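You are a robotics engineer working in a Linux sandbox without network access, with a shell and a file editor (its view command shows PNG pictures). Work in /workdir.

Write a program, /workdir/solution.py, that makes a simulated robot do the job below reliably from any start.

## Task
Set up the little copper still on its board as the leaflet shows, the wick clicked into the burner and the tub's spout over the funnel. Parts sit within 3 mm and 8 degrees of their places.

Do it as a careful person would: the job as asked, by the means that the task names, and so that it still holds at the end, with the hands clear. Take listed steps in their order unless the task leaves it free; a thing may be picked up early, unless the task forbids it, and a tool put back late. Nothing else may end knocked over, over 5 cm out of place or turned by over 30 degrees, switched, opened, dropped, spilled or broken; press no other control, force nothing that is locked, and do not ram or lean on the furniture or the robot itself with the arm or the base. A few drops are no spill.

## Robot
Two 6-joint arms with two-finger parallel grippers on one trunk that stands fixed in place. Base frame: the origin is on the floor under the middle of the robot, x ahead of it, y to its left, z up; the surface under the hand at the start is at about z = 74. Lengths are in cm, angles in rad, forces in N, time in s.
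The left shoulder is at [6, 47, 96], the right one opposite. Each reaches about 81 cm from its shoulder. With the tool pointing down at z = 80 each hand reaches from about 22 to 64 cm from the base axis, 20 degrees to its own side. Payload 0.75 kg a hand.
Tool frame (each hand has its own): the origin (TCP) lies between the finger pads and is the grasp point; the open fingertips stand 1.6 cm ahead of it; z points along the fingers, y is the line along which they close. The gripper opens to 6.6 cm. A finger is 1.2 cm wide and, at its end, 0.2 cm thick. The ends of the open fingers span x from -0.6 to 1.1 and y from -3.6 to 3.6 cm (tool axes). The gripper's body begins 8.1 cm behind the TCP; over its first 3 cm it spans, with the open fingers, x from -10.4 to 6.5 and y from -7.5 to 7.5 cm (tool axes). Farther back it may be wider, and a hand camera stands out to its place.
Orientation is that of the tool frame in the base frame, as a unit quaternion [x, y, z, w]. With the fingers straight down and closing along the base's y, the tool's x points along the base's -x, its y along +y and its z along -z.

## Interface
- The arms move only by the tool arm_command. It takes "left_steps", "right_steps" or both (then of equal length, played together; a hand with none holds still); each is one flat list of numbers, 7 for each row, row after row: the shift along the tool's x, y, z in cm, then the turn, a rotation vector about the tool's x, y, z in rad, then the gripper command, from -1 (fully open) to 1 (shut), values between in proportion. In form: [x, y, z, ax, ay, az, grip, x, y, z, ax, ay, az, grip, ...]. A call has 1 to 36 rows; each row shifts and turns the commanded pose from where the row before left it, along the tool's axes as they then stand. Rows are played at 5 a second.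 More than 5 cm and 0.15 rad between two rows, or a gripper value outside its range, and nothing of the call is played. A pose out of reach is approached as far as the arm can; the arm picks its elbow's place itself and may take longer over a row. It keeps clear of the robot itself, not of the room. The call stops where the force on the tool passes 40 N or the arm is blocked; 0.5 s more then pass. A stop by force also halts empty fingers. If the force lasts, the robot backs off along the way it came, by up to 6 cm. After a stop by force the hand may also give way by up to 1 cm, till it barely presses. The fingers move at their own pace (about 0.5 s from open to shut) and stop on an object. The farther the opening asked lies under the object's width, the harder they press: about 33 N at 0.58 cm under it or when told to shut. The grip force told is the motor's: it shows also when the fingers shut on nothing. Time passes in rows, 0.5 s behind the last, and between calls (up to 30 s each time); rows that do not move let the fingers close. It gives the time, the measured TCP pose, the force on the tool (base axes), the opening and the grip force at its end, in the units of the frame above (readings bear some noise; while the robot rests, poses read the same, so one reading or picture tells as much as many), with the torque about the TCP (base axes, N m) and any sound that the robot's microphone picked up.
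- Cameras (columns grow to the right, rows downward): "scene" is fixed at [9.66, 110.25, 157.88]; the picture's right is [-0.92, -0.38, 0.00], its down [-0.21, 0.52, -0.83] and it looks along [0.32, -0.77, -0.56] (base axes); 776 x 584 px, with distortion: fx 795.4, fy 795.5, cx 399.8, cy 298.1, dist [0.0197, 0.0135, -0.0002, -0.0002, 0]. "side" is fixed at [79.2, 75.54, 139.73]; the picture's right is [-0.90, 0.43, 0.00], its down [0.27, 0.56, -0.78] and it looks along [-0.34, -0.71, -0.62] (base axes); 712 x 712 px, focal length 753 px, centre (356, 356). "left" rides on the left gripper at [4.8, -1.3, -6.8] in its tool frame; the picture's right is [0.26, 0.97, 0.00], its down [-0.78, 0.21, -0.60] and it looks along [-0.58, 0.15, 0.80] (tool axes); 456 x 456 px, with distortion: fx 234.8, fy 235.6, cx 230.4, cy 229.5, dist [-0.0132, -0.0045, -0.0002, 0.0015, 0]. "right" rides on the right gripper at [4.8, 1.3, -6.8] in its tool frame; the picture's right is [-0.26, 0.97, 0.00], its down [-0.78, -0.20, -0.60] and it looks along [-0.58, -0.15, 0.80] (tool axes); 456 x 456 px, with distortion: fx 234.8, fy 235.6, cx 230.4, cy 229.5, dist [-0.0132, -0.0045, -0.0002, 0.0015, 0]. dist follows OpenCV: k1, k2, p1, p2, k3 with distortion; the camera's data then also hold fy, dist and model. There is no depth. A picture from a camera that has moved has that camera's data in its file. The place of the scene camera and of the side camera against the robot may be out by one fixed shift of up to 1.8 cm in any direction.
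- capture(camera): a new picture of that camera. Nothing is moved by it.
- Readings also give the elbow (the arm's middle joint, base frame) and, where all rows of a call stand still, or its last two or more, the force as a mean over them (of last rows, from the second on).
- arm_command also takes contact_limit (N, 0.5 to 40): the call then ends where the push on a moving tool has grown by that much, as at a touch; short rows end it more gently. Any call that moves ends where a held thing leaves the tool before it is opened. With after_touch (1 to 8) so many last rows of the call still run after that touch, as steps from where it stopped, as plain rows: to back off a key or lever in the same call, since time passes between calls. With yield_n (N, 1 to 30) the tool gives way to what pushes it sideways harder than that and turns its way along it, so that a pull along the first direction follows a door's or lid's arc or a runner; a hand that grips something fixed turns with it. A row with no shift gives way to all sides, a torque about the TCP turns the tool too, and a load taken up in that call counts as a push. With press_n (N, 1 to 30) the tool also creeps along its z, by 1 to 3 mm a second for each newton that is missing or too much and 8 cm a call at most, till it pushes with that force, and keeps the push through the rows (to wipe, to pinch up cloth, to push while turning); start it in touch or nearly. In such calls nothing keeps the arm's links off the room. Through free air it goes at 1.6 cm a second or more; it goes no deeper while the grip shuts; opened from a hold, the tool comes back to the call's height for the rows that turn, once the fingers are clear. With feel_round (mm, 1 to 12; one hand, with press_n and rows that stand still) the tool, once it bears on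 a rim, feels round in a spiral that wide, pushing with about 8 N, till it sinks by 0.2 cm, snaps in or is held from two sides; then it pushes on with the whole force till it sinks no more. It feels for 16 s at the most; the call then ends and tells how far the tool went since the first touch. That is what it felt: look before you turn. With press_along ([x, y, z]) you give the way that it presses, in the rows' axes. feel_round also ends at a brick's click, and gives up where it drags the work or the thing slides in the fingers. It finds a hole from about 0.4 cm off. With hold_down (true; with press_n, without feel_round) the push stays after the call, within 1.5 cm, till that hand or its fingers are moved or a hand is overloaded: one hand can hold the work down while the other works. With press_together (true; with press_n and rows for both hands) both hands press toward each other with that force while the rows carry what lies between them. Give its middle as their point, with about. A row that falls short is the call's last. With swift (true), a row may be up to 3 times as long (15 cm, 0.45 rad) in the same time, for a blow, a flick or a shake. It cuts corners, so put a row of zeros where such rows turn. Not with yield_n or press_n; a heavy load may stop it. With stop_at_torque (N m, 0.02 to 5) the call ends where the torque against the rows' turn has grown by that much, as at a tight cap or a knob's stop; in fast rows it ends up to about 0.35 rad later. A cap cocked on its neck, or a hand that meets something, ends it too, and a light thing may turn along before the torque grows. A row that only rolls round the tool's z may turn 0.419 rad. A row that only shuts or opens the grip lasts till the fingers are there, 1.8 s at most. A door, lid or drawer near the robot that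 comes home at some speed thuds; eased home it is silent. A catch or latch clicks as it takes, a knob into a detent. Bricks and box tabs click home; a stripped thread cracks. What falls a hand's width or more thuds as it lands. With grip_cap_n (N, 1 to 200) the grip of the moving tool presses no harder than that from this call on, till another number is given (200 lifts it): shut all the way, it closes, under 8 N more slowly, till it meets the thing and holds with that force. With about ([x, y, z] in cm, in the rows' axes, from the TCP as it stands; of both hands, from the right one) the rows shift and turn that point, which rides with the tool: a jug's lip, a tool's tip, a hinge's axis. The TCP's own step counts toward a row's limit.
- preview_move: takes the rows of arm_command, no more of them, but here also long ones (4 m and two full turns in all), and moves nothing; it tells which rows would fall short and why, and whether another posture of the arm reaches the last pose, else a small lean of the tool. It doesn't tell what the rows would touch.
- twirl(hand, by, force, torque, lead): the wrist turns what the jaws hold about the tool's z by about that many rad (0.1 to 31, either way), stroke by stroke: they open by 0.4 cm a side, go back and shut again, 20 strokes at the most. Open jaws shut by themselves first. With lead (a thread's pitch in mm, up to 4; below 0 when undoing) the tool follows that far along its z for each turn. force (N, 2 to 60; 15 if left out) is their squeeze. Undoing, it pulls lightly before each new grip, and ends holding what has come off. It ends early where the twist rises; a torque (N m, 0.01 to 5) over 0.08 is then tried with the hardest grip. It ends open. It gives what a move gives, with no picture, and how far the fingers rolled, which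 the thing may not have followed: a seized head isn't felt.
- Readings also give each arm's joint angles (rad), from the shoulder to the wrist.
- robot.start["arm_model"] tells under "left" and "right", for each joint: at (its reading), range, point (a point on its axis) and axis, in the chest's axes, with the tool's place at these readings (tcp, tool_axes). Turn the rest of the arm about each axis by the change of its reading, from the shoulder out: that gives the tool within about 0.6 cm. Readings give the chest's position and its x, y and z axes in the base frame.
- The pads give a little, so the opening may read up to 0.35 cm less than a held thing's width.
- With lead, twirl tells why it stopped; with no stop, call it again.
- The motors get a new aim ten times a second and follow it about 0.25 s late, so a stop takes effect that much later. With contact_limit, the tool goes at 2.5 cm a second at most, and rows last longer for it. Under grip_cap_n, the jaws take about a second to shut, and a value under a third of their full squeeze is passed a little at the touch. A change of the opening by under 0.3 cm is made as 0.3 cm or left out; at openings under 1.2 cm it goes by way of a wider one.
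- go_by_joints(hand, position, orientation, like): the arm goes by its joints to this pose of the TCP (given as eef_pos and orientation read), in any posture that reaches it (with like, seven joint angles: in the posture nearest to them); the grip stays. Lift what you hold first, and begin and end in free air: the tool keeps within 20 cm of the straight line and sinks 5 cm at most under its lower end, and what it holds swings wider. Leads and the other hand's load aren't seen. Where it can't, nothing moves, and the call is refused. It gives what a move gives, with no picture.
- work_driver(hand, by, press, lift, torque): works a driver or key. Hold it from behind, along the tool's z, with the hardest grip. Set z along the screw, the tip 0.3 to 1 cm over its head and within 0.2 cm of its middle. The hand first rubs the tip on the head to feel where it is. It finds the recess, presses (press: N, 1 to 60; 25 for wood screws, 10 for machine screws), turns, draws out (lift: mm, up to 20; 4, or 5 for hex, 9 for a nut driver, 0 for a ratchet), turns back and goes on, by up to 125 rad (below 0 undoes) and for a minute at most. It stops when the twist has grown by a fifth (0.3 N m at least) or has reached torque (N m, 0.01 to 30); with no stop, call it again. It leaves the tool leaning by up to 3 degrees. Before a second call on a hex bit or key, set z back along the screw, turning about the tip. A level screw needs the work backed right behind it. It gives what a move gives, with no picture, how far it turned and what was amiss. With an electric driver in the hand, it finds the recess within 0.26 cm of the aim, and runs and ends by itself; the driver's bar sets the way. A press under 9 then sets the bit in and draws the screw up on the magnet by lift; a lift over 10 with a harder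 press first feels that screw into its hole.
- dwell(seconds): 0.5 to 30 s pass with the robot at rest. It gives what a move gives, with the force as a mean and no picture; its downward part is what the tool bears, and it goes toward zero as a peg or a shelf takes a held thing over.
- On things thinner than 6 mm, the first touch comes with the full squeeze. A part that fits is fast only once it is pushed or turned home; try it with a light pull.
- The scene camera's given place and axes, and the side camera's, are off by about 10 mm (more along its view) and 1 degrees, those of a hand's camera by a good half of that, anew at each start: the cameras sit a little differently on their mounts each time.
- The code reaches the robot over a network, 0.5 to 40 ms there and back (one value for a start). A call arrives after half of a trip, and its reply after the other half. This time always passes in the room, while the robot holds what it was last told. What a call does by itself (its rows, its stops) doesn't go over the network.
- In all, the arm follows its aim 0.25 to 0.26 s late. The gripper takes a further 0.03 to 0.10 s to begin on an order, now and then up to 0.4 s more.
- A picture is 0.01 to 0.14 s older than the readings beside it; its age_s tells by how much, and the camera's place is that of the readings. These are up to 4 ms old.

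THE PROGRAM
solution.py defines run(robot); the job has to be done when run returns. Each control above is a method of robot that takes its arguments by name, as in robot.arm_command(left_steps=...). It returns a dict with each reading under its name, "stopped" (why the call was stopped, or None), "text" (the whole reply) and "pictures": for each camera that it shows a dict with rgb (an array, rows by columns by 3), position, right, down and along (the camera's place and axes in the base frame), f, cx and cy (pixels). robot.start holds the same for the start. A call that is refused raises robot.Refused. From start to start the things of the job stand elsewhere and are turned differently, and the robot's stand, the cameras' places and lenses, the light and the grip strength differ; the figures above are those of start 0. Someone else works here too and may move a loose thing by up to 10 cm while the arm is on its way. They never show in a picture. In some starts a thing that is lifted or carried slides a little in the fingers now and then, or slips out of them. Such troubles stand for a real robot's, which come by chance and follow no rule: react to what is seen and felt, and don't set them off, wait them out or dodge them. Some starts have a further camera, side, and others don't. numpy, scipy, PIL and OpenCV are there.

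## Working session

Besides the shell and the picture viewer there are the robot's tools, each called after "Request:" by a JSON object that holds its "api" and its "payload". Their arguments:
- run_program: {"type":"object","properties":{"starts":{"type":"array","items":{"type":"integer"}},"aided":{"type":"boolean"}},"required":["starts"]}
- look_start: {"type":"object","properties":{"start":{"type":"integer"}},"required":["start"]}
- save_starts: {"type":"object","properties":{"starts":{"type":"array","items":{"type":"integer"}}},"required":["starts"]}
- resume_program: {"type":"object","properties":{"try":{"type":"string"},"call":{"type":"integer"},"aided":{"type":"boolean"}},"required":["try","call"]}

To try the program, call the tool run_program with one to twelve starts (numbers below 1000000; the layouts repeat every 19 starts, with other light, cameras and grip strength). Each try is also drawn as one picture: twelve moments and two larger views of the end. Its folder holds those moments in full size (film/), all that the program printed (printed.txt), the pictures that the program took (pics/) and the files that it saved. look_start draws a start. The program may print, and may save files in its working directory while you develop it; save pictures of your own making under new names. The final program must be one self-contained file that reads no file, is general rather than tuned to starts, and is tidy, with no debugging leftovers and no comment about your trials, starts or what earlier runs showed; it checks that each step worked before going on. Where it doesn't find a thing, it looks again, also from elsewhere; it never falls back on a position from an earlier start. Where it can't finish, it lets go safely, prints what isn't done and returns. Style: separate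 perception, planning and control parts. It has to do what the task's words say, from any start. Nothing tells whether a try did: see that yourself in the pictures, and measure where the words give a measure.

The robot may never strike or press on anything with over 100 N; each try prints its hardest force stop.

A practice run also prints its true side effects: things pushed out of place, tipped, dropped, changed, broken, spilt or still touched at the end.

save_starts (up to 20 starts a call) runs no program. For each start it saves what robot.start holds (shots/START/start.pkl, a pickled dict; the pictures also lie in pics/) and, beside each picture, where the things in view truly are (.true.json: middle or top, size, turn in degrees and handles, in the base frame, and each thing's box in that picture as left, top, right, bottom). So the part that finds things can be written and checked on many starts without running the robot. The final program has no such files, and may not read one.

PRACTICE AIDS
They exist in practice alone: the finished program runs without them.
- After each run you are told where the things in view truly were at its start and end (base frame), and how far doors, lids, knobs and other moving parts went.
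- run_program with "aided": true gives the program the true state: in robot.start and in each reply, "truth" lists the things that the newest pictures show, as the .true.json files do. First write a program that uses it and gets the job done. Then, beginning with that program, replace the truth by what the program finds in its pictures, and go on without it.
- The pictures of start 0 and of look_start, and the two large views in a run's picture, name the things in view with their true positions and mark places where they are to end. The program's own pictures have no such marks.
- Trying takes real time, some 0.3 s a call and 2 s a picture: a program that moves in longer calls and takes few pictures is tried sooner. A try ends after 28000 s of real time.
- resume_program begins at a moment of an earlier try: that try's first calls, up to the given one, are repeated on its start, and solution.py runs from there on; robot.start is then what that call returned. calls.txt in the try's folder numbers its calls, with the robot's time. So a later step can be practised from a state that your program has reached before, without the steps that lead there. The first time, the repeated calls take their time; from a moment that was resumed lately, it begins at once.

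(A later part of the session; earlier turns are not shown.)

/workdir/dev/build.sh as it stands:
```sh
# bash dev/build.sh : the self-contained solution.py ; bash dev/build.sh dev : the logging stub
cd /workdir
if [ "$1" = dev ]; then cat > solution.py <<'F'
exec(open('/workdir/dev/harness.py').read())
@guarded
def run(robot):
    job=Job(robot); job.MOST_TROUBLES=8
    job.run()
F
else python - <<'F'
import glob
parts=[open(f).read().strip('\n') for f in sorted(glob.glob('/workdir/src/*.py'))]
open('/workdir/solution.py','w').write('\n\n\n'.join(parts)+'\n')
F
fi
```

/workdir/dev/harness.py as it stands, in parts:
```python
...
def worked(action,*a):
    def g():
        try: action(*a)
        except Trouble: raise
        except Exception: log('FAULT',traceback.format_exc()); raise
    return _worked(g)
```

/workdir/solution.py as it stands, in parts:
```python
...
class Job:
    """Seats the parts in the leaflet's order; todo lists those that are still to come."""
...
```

```bash
cd /workdir && cat dev/util.py dev/ed.py; grep -n "wick" src/c_parts.py; ls dev | head -150 | tr '\n' ' '
```

```text
exec(open('/workdir/dev/load.py').read())
sys.path.insert(0,'/workdir/dev')
np.set_printoptions(precision=2,suppress=True,linewidth=200)
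from sheet import sheet
SHORT={'plug':'wick'}
def truth_poses(T):
    out={}
    for t in T:
        n=t['name'].split()[-1]; n=SHORT.get(n,n)
        if n not in SHAPES: continue
        c=np.array(t['centre']); R=rot_z(t['yaw']*DEG); p=np.r_[c[:2],t['foot_top_z'][0]]
        if n=='tub': p=p-2.1*R[:,0]
        if n=='sieve': p=p+[0,0,.13]
        if n=='leaflet': p=p-9.65*R[:,1]; p[2]=74
        if n=='wick' and t['tilt']: R=R@rot_y(-t['tilt']*DEG); p=c-1.3*R[:,2]
        out[n]=pose(p,R)
    return out
def draw(pic,o,centre=None,half=228,zoom=1.4,gain=1.,r=12):
    im=cv2.convertScaleAbs(pic.rgb[...,::-1].copy(),alpha=gain)
    if centre is None: centre=pic.size/2
    M=np.array([[-zoom,0,zoom*(half+centre[0])],[0,-zoom,zoom*(half+centre[1])]],float)
    im=cv2.warpAffine(im,M,(int(2*half*zoom),)*2,flags=cv2.INTER_CUBIC)
    if o is not None:
      for p,c in zip(o.pixels,o.contour):
        q=M[:,:2]@p+M[:,2]
        if (q>-5).all() and (q<2*half*zoom+5).all(): cv2.circle(im,tuple((q*16).astype(int).tolist()),r,(255,255,0) if c else (255,0,255),-1,cv2.LINE_AA,4)
    return im
def overlay(B,pic,names=None,**k):
    bodies={n:b for n,b in B.bodies().items() if n!=(pic.side,'palm')}
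    return draw(pic,Outline(pic,B.pose((pic.side,'camera')),bodies,names or list(B.shape)),**k)
def jr(r,h): return np.array(r[h+'_joint angles'])[[0,1,3,4,5,6]]
def load_survey(path):
    D=pickle.load(open(path,'rb')); st=D['start']; B=Belief(); M={}
    for h in SIDES:
        M[h]=inverse(Linkage.nominal(h).tool(jr(st,h)))@Picture(h,st['pictures'][h]).told; B.add_arm(h,jr(st,h),M[h]); B.move_arm(h,jr(st,h),6.6)
    for s in D['shots']:
        h=s['side']; s['P']=Picture(h,s['pic']); s['joints'][h]=Linkage.nominal(h).solve(s['P'].told@inverse(M[h]))
    def at(s):
        for h in SIDES: B.move_arm(h,s['joints'][h],s['width'][h])
    for s in D['shots'][1:]+D['shots'][:1]:
        at(s); h=s['side']; f=Fit(B,s['P'],[(h,1),(h,-1)])
        if min(f.scores.values())>.85: f.commit()
    T={}
    for s in [st]+D['shots']: T.update(truth_poses(s['truth']))
    return D,B,at,T
def prep(k):
    D,B,at,T=load_survey(f'/workdir/runs/016_start{k}/survey.pkl'); pics=[]
    for s in D['shots']: s['P'].arms={h:(s['joints'][h],s['width'][h]) for h in SIDES}; pics.append(s['P'])
    return B,pics,T
import json
class U(pickle.Unpickler):
    def find_class(s,m,n): return globals()[n] if n in globals() and not m.startswith(('numpy','scipy')) else super().find_class(m,n)
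def load_state(path):
    S=U(open('/workdir/runs/'+path,'rb')).load(); B=Belief(); B.__dict__=S['B']
    B.shape={n:SHAPES[n] if n in SHAPES else FINGERS[n[1]] for n in B.shape}
    B.__dict__.setdefault('table_edges',np.array([(-1,0,28.5 if int(path.split('/')[0].split('start')[1])%19 in (0,13,16) else 24.5),(1,0,-75),(0,-1,-50),(0,1,-66.)]))
    return B,S
def load_pic(run,tag,B,S,width=6.6,other=None):
    d=json.load(open(f'/workdir/runs/{run}/pics/{tag}.json')); d['rgb']=cv2.imread(f'/workdir/runs/{run}/pics/{tag}.png')[...,::-1].copy()
    h=tag.split('_')[1]; p=Picture(h,d); o=other_side(h)
    p.arms={h:(Linkage.nominal(h).solve(p.told@inverse(S['mounts'][h])),width),o:(B.joints[o] if other is None else other,6.6)}
    return p
def load_pics(run,tags,B,S):
    pics=[]
    for t in tags:
        best=None
        for w in (1.,3.5,6.6):
            o=other_side(t.split('_')[1]); L=Linkage.nominal(o)
            p=load_pic(run,t,B,S,w,L.solve(pose((30,-40*L.sign,103),tool_axes(0,.1)))); b=B.branch(); b.recall(p)
            sc=sum(Fit(b,p,[(p.side,1),(p.side,-1)]).scores.values())
            if best is None or sc>best[0]: best=(sc,p)
        pics.append(best[1])
    return pics
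def survey_tags(run): return sorted(f[:-4] for f in os.listdir(f'/workdir/runs/{run}/pics') if f.endswith('.png') and not f.startswith('000'))[:10]

def angle_between(a, b):
    return np.arccos(np.clip((unit(a) * unit(b)).sum(-1), -1, 1))
def _doubt(self, name, other):
    slopes = self.relative(name, other)[:3]
    return np.sqrt(np.linalg.eigvalsh(slopes @ self.cov @ slopes.T)[-1])
Belief.doubt=_doubt
def sub(p,*pairs):
    p='/workdir/'+p; s=open(p).read()
    for a,b in zip(pairs[::2],pairs[1::2]):
        assert a in s,(p,a)
        s=s.replace(a,b)
    open(p,'w').write(s)
def between(p,a,b,new):
    p='/workdir/'+p; s=open(p).read(); i=s.index(a); j=s.index(b,i) if b else len(s)
    open(p,'w').write(s[:i]+new+s[j:])
38:    "wick": [Lathe([(0, 0), (0.58, 0), (0.58, 0.83), (1, 0.83), (1, 1.76), (0, 1.76)], "steel"),
119:    "wick": Hold(1.0, 0.9, 0.35),
136:ANYHOW = {"wick": Hold(1.15, 0.75, 0.35, skews=SKEWS, play=0.75),
146:    "wick": Seat("burner", pose((0, 0, 1.77)), 0.83, early=0.35),
__pycache__ all.sh around.py ba1.pkl ba1.py ba2.pkl ba2.py ba3.pkl ba3.py base0.py bias.py both.sh build.sh cal1.py cal2.py cal3.py col.pkl dr.py ed.py ev.py final_041.py final_055.py final_060.py final_075.py fing.pkl fing1.py fing2.pkl fing2.py fitspout.py handbox.txt handview.py harness.py hist.py ident.py judge.py k1.py kin.py lab.pkl lastpics.py layouts.pkl lg.sh lg2.sh lib.py load.py ly2.py ly3.py lying.py mem.py mem2.py models0.py montage.py moves.py noise.py partlib.py parts.txt parts_fit.txt pert.py plot.py reach.py s1.py see.py sheet.py show2.py src_060 st.py st2.py stat_place.py stat_true.py strip.py stub_drop.py stub_lay.py stub_truth.py t1.py t10.py t11.py t12.py t13.py t14.py t15.py t16.py t17.py t18.py t19.py t2.py t20.py t21.py t22.py t23.py t24.py t3.py t4.py t418.py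 t5.py t6.py t7.py t8.py t9.py t9b.py tr1.py tr2.py tr3.py tug.py util.py w1.py w2.py w3.py wk.pkl wk0.py wk1.py wk10.py wk11.py wk2.py wk2_0.pkl wk2_1.pkl wk3.py wk4.py wk5.py wk5_0.pkl wk5_1.pkl wk6.py wk7.py wk8.py wk9.py wt.py 
```

```bash
cd /workdir && cat > dev/stub_wick.py <<'F'
exec(open('/workdir/dev/harness.py').read())
@guarded
def run(robot):
    job=Job(robot); troubles=0
    while 'wick' in job.todo and troubles<6:
        troubles+=not worked(job.step if job.stocked else job.take_stock)
    print('todo',job.todo[0],'troubles',troubles)
F
cp dev/stub_wick.py solution.py
```

```text
(no output)
```

Request:
{"api": "run_program", "payload": {"starts": [464,483], "aided": true}}

```text
start 464: the program ran to its end; ended at 301 s after 206 calls; force stops 0; side effects: none; picture: runs/076_start464/film.png
truly, at the start (base frame, cm): still board middle [44.8, 2.5, 75.5], turned -89.0 degrees; spirit burner middle [29.1, 44.2, 75.3], turned 96.0 degrees; iron trivet middle [36.3, 30.1, 77.1], turned -164.0 degrees; copper boiler middle [52.3, 27.2, 78.4], turned -87.0 degrees; mash sieve middle [41.2, 56.8, 75.6], turned -174.0 degrees; copper helmet middle [54.6, 40.4, 77.3], turned 9.0 degrees; oak pillar middle [41.9, -23.8, 78.3], turned -32.0 degrees; cooling tub middle [57.5, -8.0, 77.9], turned -87.0 degrees; copper coil middle [48.6, -40.4, 78.2], turned 103.0 degrees; swan neck pipe middle [33.6, 0.2, 79.5], turned -89.0 degrees; dial thermometer middle [45.4, 46.5, 75.7], turned 18.0 degrees; blue flask middle [60.0, -25.5, 76.8], turned -42.0 degrees; small funnel middle [41.7, -31.7, 75.5], turned -136.0 degrees; wick plug middle [31.6, 19.6, 75.9], turned 134.0 degrees; pipe holder middle [33.5, 3.3, 76.5], turned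 -89.0 degrees
truly, at the end (base frame, cm): still board middle [44.8, 2.5, 75.5], turned -89.0 degrees; spirit burner middle [44.5, 10.6, 76.7], turned -88.0 degrees; iron trivet middle [36.3, 30.1, 77.1], turned -164.0 degrees; copper boiler middle [52.3, 27.2, 78.4], turned -87.0 degrees; mash sieve middle [41.2, 56.8, 75.6], turned -174.0 degrees; copper helmet middle [54.6, 40.4, 77.3], turned 9.0 degrees; oak pillar middle [41.9, -23.8, 78.3], turned -32.0 degrees; cooling tub middle [57.5, -8.0, 77.9], turned -87.0 degrees; copper coil middle [48.6, -40.4, 78.2], turned 103.0 degrees; swan neck pipe middle [33.6, 0.2, 79.5], turned -89.0 degrees; dial thermometer middle [45.4, 46.5, 75.7], turned 18.0 degrees; blue flask middle [60.0, -25.5, 76.8], turned -42.0 degrees; small funnel middle [41.7, -31.7, 75.5], turned -136.0 degrees; wick plug middle [47.8, 12.2, 76.5], turned -40.0 degrees; pipe holder middle [33.5, 3.3, 76.5], turned -89.0 degrees; leaflet middle [75.5, 6.9, 87.3], turned -92.0 degrees
A step did not work: the wick has not clicked
A step did not work: the wick is not where it was believed to be
A step did not work: the wick is not where it was believed to be
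A step did not work: the wick is not where it was believed to be
A step did not work: the wick is not where it was believed to be
A step did not work: the wick is not where it was believed to be
todo wick troubles 6

start 483: the program ran to its end; ended at 291 s after 178 calls; force stops 0; side effects: none; picture: runs/076_start483/film.png
truly, at the start (base frame, cm): still board middle [44.8, 2.6, 75.5], turned -89.0 degrees; spirit burner middle [29.1, 44.2, 75.3], turned 96.0 degrees; iron trivet middle [36.3, 30.1, 77.1], turned -164.0 degrees; copper boiler middle [52.3, 27.3, 78.4], turned -87.0 degrees; mash sieve middle [41.2, 56.8, 75.6], turned -174.0 degrees; copper helmet middle [54.6, 40.4, 77.3], turned 9.0 degrees; oak pillar middle [41.9, -23.8, 78.3], turned -32.0 degrees; cooling tub middle [57.5, -8.0, 77.9], turned -87.0 degrees; copper coil middle [48.6, -40.4, 78.2], turned 103.0 degrees; swan neck pipe middle [33.6, 0.2, 79.5], turned -89.0 degrees; dial thermometer middle [45.4, 46.5, 75.7], turned 18.0 degrees; blue flask middle [60.0, -25.5, 76.8], turned -42.0 degrees; small funnel middle [41.7, -31.6, 75.5], turned -136.0 degrees; wick plug middle [31.6, 19.6, 75.9], turned 134.0 degrees; pipe holder middle [33.5, 3.3, 76.5], turned -89.0 degrees; leaflet middle [75.5, 6.9, 87.3], turned -92.0 degrees
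truly, at the end (base frame, cm): still board middle [44.8, 2.6, 75.5], turned -89.0 degrees; spirit burner middle [44.6, 10.6, 76.7], turned -113.0 degrees; iron trivet middle [36.3, 30.1, 77.1], turned -164.0 degrees; copper boiler middle [52.3, 27.3, 78.4], turned -87.0 degrees; mash sieve middle [41.2, 56.8, 75.6], turned -174.0 degrees; copper helmet middle [54.6, 40.4, 77.3], turned 9.0 degrees; oak pillar middle [41.9, -23.8, 78.3], turned -32.0 degrees; cooling tub middle [57.5, -8.0, 77.9], turned -87.0 degrees; copper coil middle [48.6, -40.4, 78.2], turned 103.0 degrees; swan neck pipe middle [33.9, 0.3, 79.5], turned -90.0 degrees; dial thermometer middle [45.4, 46.5, 75.7], turned 18.0 degrees; blue flask middle [60.0, -25.5, 76.8], turned -42.0 degrees; small funnel middle [41.7, -31.6, 75.5], turned -136.0 degrees; wick plug middle [44.6, 10.6, 78.4], turned 103.0 degrees; pipe holder middle [34.0, 3.4, 76.5], turned -90.0 degrees; leaflet middle [75.5, 6.9, 87.3], turned -92.0 degrees
A step did not work: the wick has slipped
todo trivet troubles 1
```

```bash
cd /workdir && cp dev/final_075.py solution.py; grep -n "" runs/076_start464/log.txt | cut -c1-220 | sed -n '14,200p' | grep -v "steer\|lower" | head -130
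```

```text
14:  31.2 c24  found ['flask'] 10 {'flask': (1.03, [59.7, -26.2, 74.0], 0, -52)} 1.9s
15:  31.2 c24  found ['thermometer', 'sieve', 'funnel'] 10 {'thermometer': (0.96, [45.8, 46.4, 74.0], 0, -36), 'sieve': (1.07, [41.7, 56.9, 74.0], 0, -125), 'funnel': (1.07, [41.3, -32.3, 74.0], 0, 121)} 6.9s
16:  31.2 c24  found ['wick'] 10 {'wick': (0.81, [31.1, 20.3, 74.5], 62, -55)} 13.6s
17:  31.2 c24  STATE 24 ['burner'] MB 283
18:  31.2 c24  find_again wick
19:  31.2 c24   park right
20:  63.9 c25   take_view left [31.14 20.29 74.45] ['wick']
21:  66.9 c27   park right
22:  66.9 c27   take_view left [31.14 20.29 74.45] ['wick']
23:  72.8 c30   found ['wick'] 2 {} 8.9s
24:  72.8 c30   park right
25:  72.8 c30   take_view left [31.14 20.29 74.45] ['wick']
26:  86.2 c33   park right
27:  86.2 c33   take_view left [31.14 20.29 74.45] ['wick']
28:  90.3 c35   found ['wick'] 4 {'wick': (0.72, [32.4, 18.2, 76.4], 121, 135)} 8.4s
29:  90.3 c35  pick burner col(left [29.45 43.91 76.59] lean19 b122 rise10.5)
30: 109.1 c37   L1 l burner=90 moved [-0.14 -0.01  0.  ] | sie99 w6.61
31: 110.4 c39   L2 l burner=89 moved [-0.02  0.01 -0.  ] |  w6.61
32: 111.5 c41   L3 l burner=91 moved [-0.   -0.01  0.  ] |  w6.61
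33: 112.6 c43   L4 l burner=92 moved [ 0.02 -0.01  0.  ] |  w6.61
34: 114.0 c45   L5 l burner=92 moved [ 0.   -0.01  0.  ] |  w6.61
35: 115.2 c47   L6 l burner=91 moved [0. 0. 0.] |  w6.61
36: 116.7 c48   opening 0.00 -> 4.52
37: 118.8 c50   L7 l burner=92 inhand [-0.02  0.09  0.  ] |  w4.52
38: 120.3 c51  place burner seat(board )
39: 129.1 c52   take_view right
40: 134.6 c55   L8 rl board=93 moved [-0.02 -0.09  0.  ] | hol92 pip91 boi88 tub96 tri87 bur91 fla94 the88 w4.52
41: 134.6 c57   L9 rl burner=90 inhand [ 0.    0.   -0.03] | hol92 pip91 boa93 boi89 tub95 tri86 fla94 the89 w4.52
42: 134.6 c57   insert burner seat(board ) ['right', 'left'] [0.   0.03 0.  ]
43: 137.3 c60    L10 rl burner=90 inhand [ 0.01 -0.   -0.  ] | hol93 pip91 boa88 boi85 tub97 tri89 fla95 the89 w4.52
45: 139.0 c63    L11 rl burner=90 inhand [ 0.  0. -0.] | hol94 pip91 boa87 boi86 tub96 tri87 fla94 the90 w4.52
47: 140.9 c66    L12 rl burner=90 inhand [ 0. -0. -0.] | hol93 pip88 boa87 boi85 tub96 tri89 fla96 the90 w4.52
49: 143.2 c69    L13 rl burner=90 inhand [ 0.02 -0.01  0.  ] | hol93 pip89 boa86 boi82 tub94 tri86 fla96 the89 w4.52
51: 143.2 c69   release burner seat(board ) ['right', 'left'] <<run_path>.Site object at 0x7f2f34a58050>
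52: 144.7 c70    opening 5.80 -> 5.81
53: 144.7 c72    L14 rl burner=92 moved [-0.01 -0.01 -0.03] | hol93 pip89 boi82 tub96 tri81 fla96 the89 boa85 w5.81
54: 147.8 c75    L15 rl burner=94 moved [ 0.01  0.01 -0.  ] | hol93 pip94 boi86 tub96 tri90 fla95 the91 boa88 w5.81
55: 149.5 c76    settle burner [-0.01 -0.06 -0.01 -0.03 -0.01 -0.  ]
56: 149.5 c76  STATE 76 ['burner'] MB 283
57: 149.5 c76  settle burner [-0.01 -0.06  0.   -0.   -0.   -0.  ]
58: 149.5 c76  STATE 76 ['wick'] MB 283
59: 149.5 c76  pick wick col(left [31.64 18.97 76.88] lean2 b-45 rise9.7)
60: 157.0 c78   L16 l wick=92 moved [ 0.08  0.23 -0.16] | hol92 boa95 bur92 boi93 tri89 w4.01
61: 158.5 c80   L17 l wick=94 moved [ 0.01 -0.03 -0.11] | hol91 boa95 bur92 tri88 w4.01
62: 159.9 c82   L18 l wick=81 moved [0.02 0.03 0.06] | hol85 boa95 bur92 tri90 w4.01
63: 162.4 c85   L19 l wick=83 moved [0.01 0.   0.1 ] | hol88 boa95 bur93 tub97 tri91 w4.01
64: 164.0 c87   L20 l wick=79 moved [0.05 0.   0.07] | hol81 boa94 bur97 tri89 w4.01
65: 165.3 c88   opening 0.00 -> 1.85
66: 167.7 c90   L21 l wick=82 inhand [ 0.02 -0.04  0.01] | hol92 boa95 bur90 tri89 w1.85
67: 169.8 c91  place wick seat(None [36. 48. 75.])
68: 177.0 c93   L22 l wick=80 inhand [-0.01 -0.14  0.04] | tri92 the89 w1.85
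69: 177.0 c93   insert wick seat(None [36. 48. 75.]) ['left'] [0.   0.03 0.  ]
70: 179.1 c95    L23 l wick=81 inhand [-0.01 -0.    0.02] | tri96 the80 w1.85
72: 180.4 c97    L24 l wick=79 inhand [-0.   -0.01  0.01] | tri97 the70 w1.85
74: 183.0 c100    L25 l wick=83 inhand [-0.    0.    0.01] | the73 w1.85
76: 184.4 c102    L26 l wick=83 inhand [-0.01 -0.01  0.01] |  w1.85
78: 185.7 c104    L27 l wick=84 inhand [-0.    0.01  0.01] |  w1.85
80: 186.9 c106    L28 l wick=83 inhand [ 0.02 -0.   -0.03] |  w1.84
82: 186.9 c106   release wick seat(None [36. 48. 75.]) ['left'] <<run_path>.Site object at 0x7f2f24b48170>
83: 188.2 c107    opening 3.20 -> 3.13
84: 188.2 c108    L29 l wick=73 moved [ 0.06  0.07 -0.05] |  w3.13
85: 190.6 c110    L30 l wick=82 moved [0.43 0.35 0.  ] | tri95 the79 w3.24
86: 192.4 c111    settle wick [-0.54 -0.52  0.42  1.61  1.35 -0.82]
87: 192.4 c111  STATE 111 ['wick'] MB 283
88: 192.4 c111  pick wick col(left [38.03 46.77 75.99] lean30 b-48 rise10.5)
89: 204.7 c113   L31 l wick=86 moved [-0.07 -0.05 -0.  ] | boi90 hel95 the88 sie94 w4.03
90: 206.2 c115   L32 l wick=87 moved [ 0.01 -0.01 -0.  ] | hel93 the62 sie94 w4.03
91: 207.5 c117   L33 l wick=79 moved [ 0.03  0.02 -0.  ] | the73 sie97 w4.03
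92: 214.4 c124   L34 l wick=72 moved [-0.  0. -0.] | the76 sie96 w4.03
93: 216.0 c126   L35 l wick=66 moved [ 0.  0. -0.] | sie98 w4.03
94: 217.3 c127   opening 0.00 -> 1.84
95: 219.4 c129   L36 l wick=76 inhand [-0.17  0.18  0.22] | sie96 w1.84
96: 221.1 c130  place wick seat(burner )
97: 226.2 c131   take_view right
98: 230.5 c134   L37 rl burner=96 moved [-0.03  0.03  0.01] | hol96 pip96 boi88 tub96 tri87 pil91 wic85 boa92 w1.84
99: 230.5 c136   L38 rl wick=90 inhand [-0.03 -0.01  0.02] | hol96 pip95 boa92 bur95 boi88 tub96 tri89 pil93 w1.84
100: 230.5 c136   insert wick seat(burner ) ['right', 'left'] [-0.   -0.02 -0.  ]
101: 233.0 c139    L39 rl wick=96 inhand [ 0.06 -0.31 -0.07] | hol96 pip95 boa90 bur91 boi85 tub96 tri85 pil74 w1.84
103: 235.6 c143    L40 rl wick=87 inhand [ 0.09 -0.02 -0.18] | hol95 pip95 boa90 bur92 boi86 tub96 tri89 pil89 w1.84
105: 242.1 c150    L41 rl wick=90 inhand [ 0.04  0.   -0.03] | hol94 pip95 boa90 bur92 boi82 tub97 tri88 pil87 w1.84
107: 247.2 c156    L42 rl wick=82 inhand [-0.    0.01 -0.01] | hol94 pip95 boa89 bur93 boi82 tub96 tri89 pil92 w1.84
109: 249.0 c159    L43 rl wick=89 inhand [0.   0.02 0.01] | hol95 pip93 boa88 bur90 boi84 tub97 tri88 pil84 w1.84
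111: 249.0 c159   release wick seat(burner ) ['right', 'left'] <<run_path>.Site object at 0x7f2f24b48830>
112: 250.9 c160    opening 3.20 -> 3.22
113: 250.9 c162    L44 rl wick=100 moved [ 0.    0.   -0.29] | hol96 pip89 boi81 tub97 tri87 pil84 boa88 bur91 w3.22
114: 253.7 c165    L45 rl wick=92 moved [-0.01 -0.01 -0.01] | hol96 pip95 boi83 tub96 tri87 pil89 boa91 bur89 w3.22
115: 255.2 c166    settle wick [ 0.19 -0.04 -0.05 -0.15  0.82  0.  ]
116: 255.2 c166  STATE 166 ['wick'] MB 283
117: 255.2 c166  settle wick [ 0.19 -0.04 -0.05  0.    0.    0.  ]
118: 255.2 c166  press_wick
119: 255.2 c166   park right
120: 264.6 c169   L46 l wick=76 moved [-0.02 -0.   -0.  ] | hol98 boi87 tub97 boa95 bur90 w2.93
121: 266.1 c171   L47 l wick=82 moved [-0.01 -0.   -0.  ] | hol64 boi89 tub95 boa94 bur88 w2.93
122: 267.6 c173   L48 l wick=80 moved [-0. -0.  0.] | hol89 tub97 boa91 bur83 w2.93
123: 272.5 c178   L49 l wick=70 moved [-0. -0. -0.] | tub97 boa88 bur89 w2.93
124: 275.1 c181   L50 l wick=76 moved [-0. -0. -0.] | tub98 boa89 bur87 w2.93
125: 276.5 c182   opening 1.00 -> 1.03
126: 277.3 c183   push [0.3, 0.0, 3.5] [44.22, 9.87, 81.55]
127: 278.2 c184   push [1.4, -2.6, 10.8] [44.31, 9.75, 81.48]
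128: 279.7 c185   push [3.0, -2.0, 6.7] [44.09, 9.85, 80.76]
129: 280.6 c186   push [-2.7, 2.1, 7.4] [44.12, 9.82, 80.75]
130: 281.3 c187   push [-9.0, 7.9, 10.8] [44.19, 9.77, 80.75]
131: 282.1 c188   push [-7.6, 7.4, 14.8] [44.22, 9.76, 80.74]
132: 283.0 c189   push [-3.8, 2.5, 19.3] [44.31, 9.69, 80.73]
133: 283.9 c190   push [-1.6, 0.5, 24.3] [44.35, 9.64, 80.73]
134: 284.9 c191   push [-2.1, -1.7, 25.6] [44.36, 9.59, 80.74]
135: 285.8 c192   push [-0.8, -2.1, 27.8] [44.35, 9.59, 80.74]
136: 286.7 c193   push [-0.2, -4.7, 30.4] [44.32, 9.6, 80.75]
137: 287.7 c194   push [-0.1, -3.7, 33.2] [44.31, 9.6, 80.75]
138: 291.4 c195  STATE 195 ['wick'] MB 283
139: 292.8 c196  settle wick [ 0.22 -0.02 -0.05  0.07  0.1   0.  ]
140: 292.8 c196  press_wick
141: 294.1 c198   L51 l wick=37 moved [-0.05 -0.   -0.  ] | hol90 boi90 tub98 boa94 bur92 w2.99
142: 294.1 c198   TROUBLE in press_wick the wick is not where it was believed to be
143: 294.1 c198  STATE 198 ['wick'] MB 283
144: 294.1 c198  settle wick [ 0.22 -0.02 -0.05  0.    0.    0.  ]
145: 294.1 c198  press_wick
146: 295.8 c200   L52 l wick=41 moved [-0.01  0.   -0.  ] | hol88 boi87 tub97 boa95 bur89 w2.99
147: 295.8 c200   TROUBLE in press_wick the wick is not where it was believed to be
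148: 295.8 c200  STATE 200 ['wick'] MB 283
149: 295.8 c200  settle wick [ 0.22 -0.02 -0.05  0.    0.    0.  ]
150: 295.8 c200  press_wick
151: 297.5 c202   L53 l wick=40 moved [-0.    0.01 -0.  ] | hol87 boi90 tub97 boa95 bur88 w2.99
152: 297.5 c202   TROUBLE in press_wick the wick is not where it was believed to be
153: 297.5 c202  STATE 202 ['wick'] MB 283
154: 297.5 c202  settle wick [ 0.22 -0.02 -0.05  0.    0.    0.  ]
155: 297.5 c202  press_wick
156: 299.1 c204   L54 l wick=39 moved [-0.  0. -0.] | hol87 boi87 tub98 boa94 bur91 w2.99
157: 299.1 c204   TROUBLE in press_wick the wick is not where it was believed to be
158: 299.1 c204  STATE 204 ['wick'] MB 283
```

```bash
cd /workdir && grep -n "" runs/076_start483/log.txt | cut -c1-220 | sed -n '14,200p' | grep -v "steer\|lower" | head -90; sed -n 30,45p src/c_parts.py; sed -n 85,160p src/c_parts.py
```

```text
14:  32.5 c24  found ['flask'] 10 {'flask': (1.06, [59.8, -26.3, 74.0], 0, -22)} 1.7s
15:  32.5 c24  found ['thermometer', 'sieve', 'funnel'] 10 {'thermometer': (0.96, [45.8, 46.4, 74.0], 0, 144), 'sieve': (1.07, [41.6, 56.8, 74.0], 0, -122), 'funnel': (1.08, [41.3, -32.2, 74.0], 0, 8)} 7.3s
16:  32.5 c24  found ['wick'] 10 {'wick': (0.79, [31.8, 18.4, 75.9], 135, 111)} 14.1s
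17:  32.5 c24  STATE 24 ['burner'] MB 283
18:  32.5 c24  find_again wick
19:  32.5 c24   park right
20:  64.3 c25   take_view left [31.85 18.39 75.95] ['wick']
21:  67.2 c27   park right
22:  67.2 c27   take_view left [31.85 18.39 75.95] ['wick']
23:  71.0 c29   found ['wick'] 2 {} 5.0s
24:  71.0 c29   park right
25:  71.0 c29   take_view left [31.85 18.39 75.95] ['wick']
26:  80.5 c32   park right
27:  80.5 c32   take_view left [31.85 18.39 75.95] ['wick']
28:  84.1 c34   found ['wick'] 4 {'wick': (0.82, [32.4, 18.1, 76.5], 114, 133)} 9.1s
29:  84.1 c34  pick burner col(left [29.38 43.8  76.59] lean19 b119 rise10.5)
30: 104.6 c37   L1 l burner=89 moved [-0.11  0.03  0.  ] | sie95 w6.59
31: 105.7 c39   L2 l burner=89 moved [-0.02  0.02 -0.  ] |  w6.59
32: 106.8 c41   L3 l burner=91 moved [ 0.01 -0.    0.  ] |  w6.59
33: 110.1 c45   L4 l burner=90 moved [ 0.01 -0.01  0.  ] |  w6.59
34: 111.6 c47   L5 l burner=91 moved [-0.01 -0.01  0.  ] |  w6.59
35: 112.4 c49   L6 l burner=92 moved [ 0.   -0.01  0.  ] |  w6.59
36: 113.9 c50   opening 0.00 -> 4.50
37: 116.0 c52   L7 l burner=92 inhand [-0.01  0.04 -0.01] |  w4.50
38: 117.5 c53  place burner seat(board )
39: 128.1 c55   take_view right
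40: 133.6 c58   L8 rl board=93 moved [-0.04 -0.01  0.01] | hol96 pip97 boi90 tub96 tri87 pil96 bur92 the93 wic86 w4.50
41: 133.6 c60   L9 rl burner=91 inhand [ 0.01 -0.   -0.02] | hol96 pip97 boa93 boi88 tub96 tri87 pil97 the94 wic84 w4.50
42: 133.6 c60   insert burner seat(board ) ['right', 'left'] [0.   0.03 0.  ]
43: 136.3 c63    L10 rl burner=91 inhand [ 0.    0.   -0.01] | hol96 pip91 boa93 boi93 tub95 tri86 pil93 the96 sie78 wic89 w4.50
45: 138.9 c67    L11 rl burner=91 inhand [ 0. -0.  0.] | hol95 pip90 boa93 boi91 tub96 tri86 pil94 the95 sie79 wic87 w4.50
47: 142.8 c72    L12 rl burner=89 inhand [0. 0. 0.] | hol93 pip89 boa92 boi90 tub96 tri85 pil96 the94 sie75 wic81 w4.50
49: 144.8 c75    L13 rl burner=89 inhand [ 0.02 -0.01 -0.01] | hol92 pip90 boa92 boi86 tub95 tri87 pil89 the94 sie69 wic86 w4.50
51: 144.8 c75   release burner seat(board ) ['right', 'left'] <<run_path>.Site object at 0x7ff468a54050>
52: 146.4 c76    opening 5.80 -> 5.80
53: 146.4 c78    L14 rl burner=92 moved [ 0.01 -0.01 -0.02] | hol94 pip91 boi93 tub95 tri86 pil92 the95 sie72 wic79 boa93 w5.80
54: 149.6 c81    L15 rl burner=91 moved [0.01 0.01 0.  ] | hol95 pip90 boi92 tub95 tri87 pil95 the95 wic82 boa93 w5.80
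55: 151.3 c82    settle burner [ 0.08 -0.   -0.01 -0.05 -0.04 -0.  ]
56: 151.3 c82  STATE 82 ['burner'] MB 284
57: 151.3 c82  settle burner [ 0.08 -0.    0.   -0.   -0.   -0.  ]
58: 151.3 c82  STATE 82 ['wick'] MB 284
59: 151.3 c82  pick wick col(left [31.7  18.69 77.  ] lean6 b-43 rise9.6)
60: 151.3 c82   park right
61: 164.9 c85   L16 l wick=85 moved [-0.06  0.3  -0.04] | hol90 boa94 bur92 boi89 tri91 w4.00
62: 166.4 c87   L17 l wick=84 moved [ 0.01  0.01 -0.14] | hol90 boa92 bur93 tri88 w4.00
63: 167.8 c89   L18 l wick=90 moved [ 0.21  0.1  -0.25] | hol90 boa93 bur91 tri87 w4.00
64: 169.0 c91   L19 l wick=83 moved [ 0.03  0.04 -0.01] | hol87 boa94 bur91 tri92 w4.00
65: 170.7 c93   L20 l wick=95 moved [-0.05  0.02  0.36] | hol79 boa93 bur91 tri89 w4.00
66: 172.0 c94   opening 0.00 -> 1.80
67: 174.3 c96   L21 l wick=82 inhand [-0.5   0.04 -0.11] | hol54 boa95 bur92 tri90 w1.80
68: 174.3 c97   L22 l wick=84 inhand [-0.02 -0.01  0.02] | hol49 boa95 bur93 tri91 w1.80
69: 174.3 c97   TROUBLE in pick the wick has slipped
70: 174.3 c97  STATE 97 ['wick'] MB 284
71: 174.3 c98  L23 l wick=84 inhand [-0.   -0.    0.01] | hol50 boa95 bur94 tri90 w1.80
72: 174.3 c99  L24 l wick=84 inhand [-0.01  0.01  0.02] | hol38 boa94 bur93 tri90 w1.80
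73: 174.3 c99  give_up wick
74: 186.2 c103   REPLY arm_command stopped in row 11 (left hand): the force on the tool changed by as much as was asked; the commanded pose now lies on the row's line, as far along as the tool got []
75: 187.9 c105  opening 3.00 -> 3.02
76: 189.6 c106  find_again holder
77: 189.6 c106   park right
78: 189.6 c106   take_view left [33.48  2.91 74.01] ['holder']
79: 194.7 c108   park right
80: 194.7 c108   take_view left [33.48  2.91 74.01] ['holder']
81: 200.6 c110   found ['holder'] 2 {'holder': (1.1, [33.7, 3.1, 74.0], 0, -90)} 3.2s
82: 200.6 c110  find_again wick
83: 200.6 c110   park right
84: 200.6 c110   take_view left [53.74 52.14 75.69] ['wick']
85: 208.8 c113   park right
86: 208.8 c113   take_view left [53.74 52.14 75.69] ['wick']
87: 212.7 c115   found ['wick'] 2 {'wick': (0.95, [52.5, 53.6, 75.0], 90, -47)} 7.6s
88: 212.7 c115  pick wick col(left [54.08 51.94 75.97] lean30 b-47 rise10.5)
89: 227.3 c117   L25 l wick=95 moved [ 0.03  0.13 -0.  ] | the84 sie97 w4.00
90: 228.7 c119   L26 l wick=91 moved [-0.01  0.   -0.01] | the87 sie99 w4.00
91: 229.8 c121   L27 l wick=91 moved [ 0.04  0.01 -0.01] | the86 w4.00
92: 230.9 c123   L28 l wick=82 moved [ 0.07  0.03 -0.01] | the86 w4.00
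93: 232.5 c125   L29 l wick=83 moved [ 0.01  0.   -0.  ] |  w4.00
94: 233.7 c126   opening 0.00 -> 1.84
95: 236.0 c128   L30 l wick=97 inhand [-0.02 -0.08  0.11] | the89 w1.84
96: 237.6 c129  place wick seat(burner )
97: 243.7 c130   take_view right
98: 249.0 c133   L31 rl burner=99 moved [-0.02  0.01 -0.  ] | hol95 pip94 boi90 tub96 tri89 pil97 hel87 wic103 boa95 w1.84
99: 249.0 c135   L32 rl wick=104 inhand [ 0.02  0.01 -0.04] | hol95 pip95 boa95 bur99 boi90 tub96 tri90 pil97 hel88 w1.84
100: 249.0 c135   insert wick seat(burner ) ['right', 'left'] [ 0.03  0.02 -0.  ]
101: 251.5 c138    L33 rl wick=97 inhand [ 0.01 -0.01 -0.02] | hol96 pip94 boa93 bur92 boi89 tub96 tri93 pil88 hel86 w1.84
103: 254.2 c142    L34 rl wick=97 inhand [ 0.01 -0.   -0.01] | hol96 pip91 boa92 bur86 boi89 tub96 tri92 pil86 hel85 w1.84
105: 255.9 c145    L35 rl wick=98 inhand [-0.  0. -0.] | hol96 pip90 boa93 bur86 boi88 tub96 tri90 pil86 hel86 w1.84
107: 257.8 c148    L36 rl wick=97 inhand [0.   0.01 0.01] | hol93 pip91 boa93 bur89 boi87 tub97 tri90 pil85 w1.84
109: 257.8 c148   release wick seat(burner ) ['right', 'left'] <<run_path>.Site object at 0x7ff458ae9490>
110: 259.1 c149    opening 3.20 -> 3.24
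111: 259.1 c151    L37 rl wick=100 moved [ 0.09 -0.09 -0.39] | hol94 pip91 boi87 tub98 tri88 pil89 boa92 bur88 w3.24
    "holder": [block((-17.35, -2.6, 0), (17.35, 2.6, 0.7), "oak"),
               ring(0.62, 1.21, 0.7, 5.08, "oak", -2.95), ring(0.62, 1.21, 0.7, 2.17, "oak", 9.05),
               ring(0.38, 1.21, 0.7, 2.94, "oak", -8.95),
               ring(0.64, 1.21, 0.7, 2.12, "oak", -14.8), ring(0.64, 1.21, 0.7, 2.12, "oak", 14.8)],
    "leaflet": [block((-21, 0, 0), (21, 0.5, 29.7), "paper", pose((0, 0, 0.2), rot_about(0, -27 * DEG))),
                Convex(grid((-21, 21), (-3, -0.7), (-0.1, 0)), "table")],
    "burner": [Lathe([(0, 0), (2.32, 0), (2.32, 2.16), (1.92, 2.57), (0.75, 2.57), (0.68, 2.46), (0.68, 1.47),
                      (0, 1.47)], "brass")],
    "wick": [Lathe([(0, 0), (0.58, 0), (0.58, 0.83), (1, 0.83), (1, 1.76), (0, 1.76)], "steel"),
             Lathe([(0, 1.76), (0.29, 1.76), (0.29, 2.6), (0, 2.6)], "steel")],
    "trivet": [ring(4.02, 4.42, 0, 1.16, "iron"), ring(4.02, 4.42, 5.0, 6.09, "iron")]
    + [block((4.09, -0.78, 1.16), (4.33, 0.78, 5.0), "iron", pose(rotation=rot_z(turn * DEG)))
       for turn in (45, 135, 225, 315)],
    "boiler": [Lathe([(0, 0), (3.88, 0), (3.88, 0.55), (4.66, 0.55), (5.42, 2.47), (5.28, 4.79), (4.06, 6.53),
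                      (2.66, 7.31), (2.66, 8.83), (2.41, 8.83), (2.41, 7.16), (2.07, 7.16), (2.07, 6.74), (4, 5),
                      (4, 1), (0, 1)], "copper")],
    wall: float = 0.0
    x: float = 0.0
    force: float = 200.0
    lean: float = 0.4
    skews: tuple = (0,)
    play: float = 0.45

    @property
    def width(self):
        return self.wall or 2 * self.radius

    @property
    def approach_opening(self):
        return min(OPEN, self.width + (1.4 if self.wall else 2.0))

    @property
    def release_opening(self):
        return min(OPEN, self.width + 1.2)


@dataclass(frozen=True, eq=False)
class Seat:
    """A part ends at this pose on its base (None is the table), after sliding in by depth.

    It is let go at the height early over that pose.
    """
    base: str | None
    place: np.ndarray
    depth: float = 0.0
    early: float = 0.0


HOLDS = {
    "burner": Hold(2.3, 0.85, 0.55),
    "wick": Hold(1.0, 0.9, 0.35),
    "trivet": Hold(4.21, 4.9, 0.65, wall=0.38),
    "boiler": Hold(2.64, 7.4, 0.55),
    "sieve": Hold(0.74, 1.9, 0.5),
    "helmet": Hold(0.94, 5.45, 0.45),
    "flask": Hold(2.0, 2.1, 0.7, force=15.0),
    "funnel": Hold(1.9, 1.9, 0.5),
    "pillar": Hold(2.6, 6.7, 0.6),
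    "tub": Hold(3.43, 6.3, 1.0, wall=0.29, lean=0.3),
    "coil": Hold(0.92, 7.05, 0.55),
    "pipe": Hold(0.69, 7.6, 0.6, x=-2.4),
    "thermometer": Hold(1.9, 2.1, 0.5),
}
WICK_ASTRIDE = Hold(0.5, 1.87, 0.0, lean=0.1)

# Holds for small parts that lie where the proper one cannot be had.
SKEWS = tuple(np.array([0, 25, -25, 50, -50, 70, -70, 90]) * DEG)
ANYHOW = {"wick": Hold(1.15, 0.75, 0.35, skews=SKEWS, play=0.75),
          "funnel": Hold(2.2, 1.2, 0.8, force=10.0, skews=SKEWS, play=3.9),
          "thermometer": Hold(2.2, 1.4, 0.8, force=10.0, skews=SKEWS, play=3.9)}

# The hold for dragging a part by its edge, with the fingers wide open at first.
BY_THE_EDGE = Hold(OPEN / 2, 0.0, 0.0, force=12.0, lean=0.8)

# In the leaflet's order.
SEATS = {
    "burner": Seat("board", pose((-8, 0, 1.4)), 0.6),
    "wick": Seat("burner", pose((0, 0, 1.77)), 0.83, early=0.35),
    "trivet": Seat("board", pose((-8, 0, 1.4)), 0.6),
    "boiler": Seat("trivet", pose((0, 0, 5.6)), 0.6),
    "sieve": Seat("boiler", pose((0, 0, 7.43)), 1.4),
    "helmet": Seat("boiler", pose((0, 0, 8.0)), 0.8),
    "flask": Seat("board", pose((11.5, 0, 1.4)), 0.6),
    "funnel": Seat("flask", pose((0, 0, 4.6)), 1.0),
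    "pillar": Seat("board", pose((4, 0, 1.4)), 1.6),
    "tub": Seat("pillar", pose((0, 0, 7.8)), 0.7),
    "coil": Seat("tub", pose((0, 0, 1.12)), 6.68),
    "pipe": Seat("coil", pose((-6, 0, 7.21)), 1.19),
    "thermometer": Seat("pipe", pose((-2.4, 0, 7.4)), 1.7),
}

# Parts whose turn about their upright axis matters, parts that settle on their foot when they are let go aslant,
```

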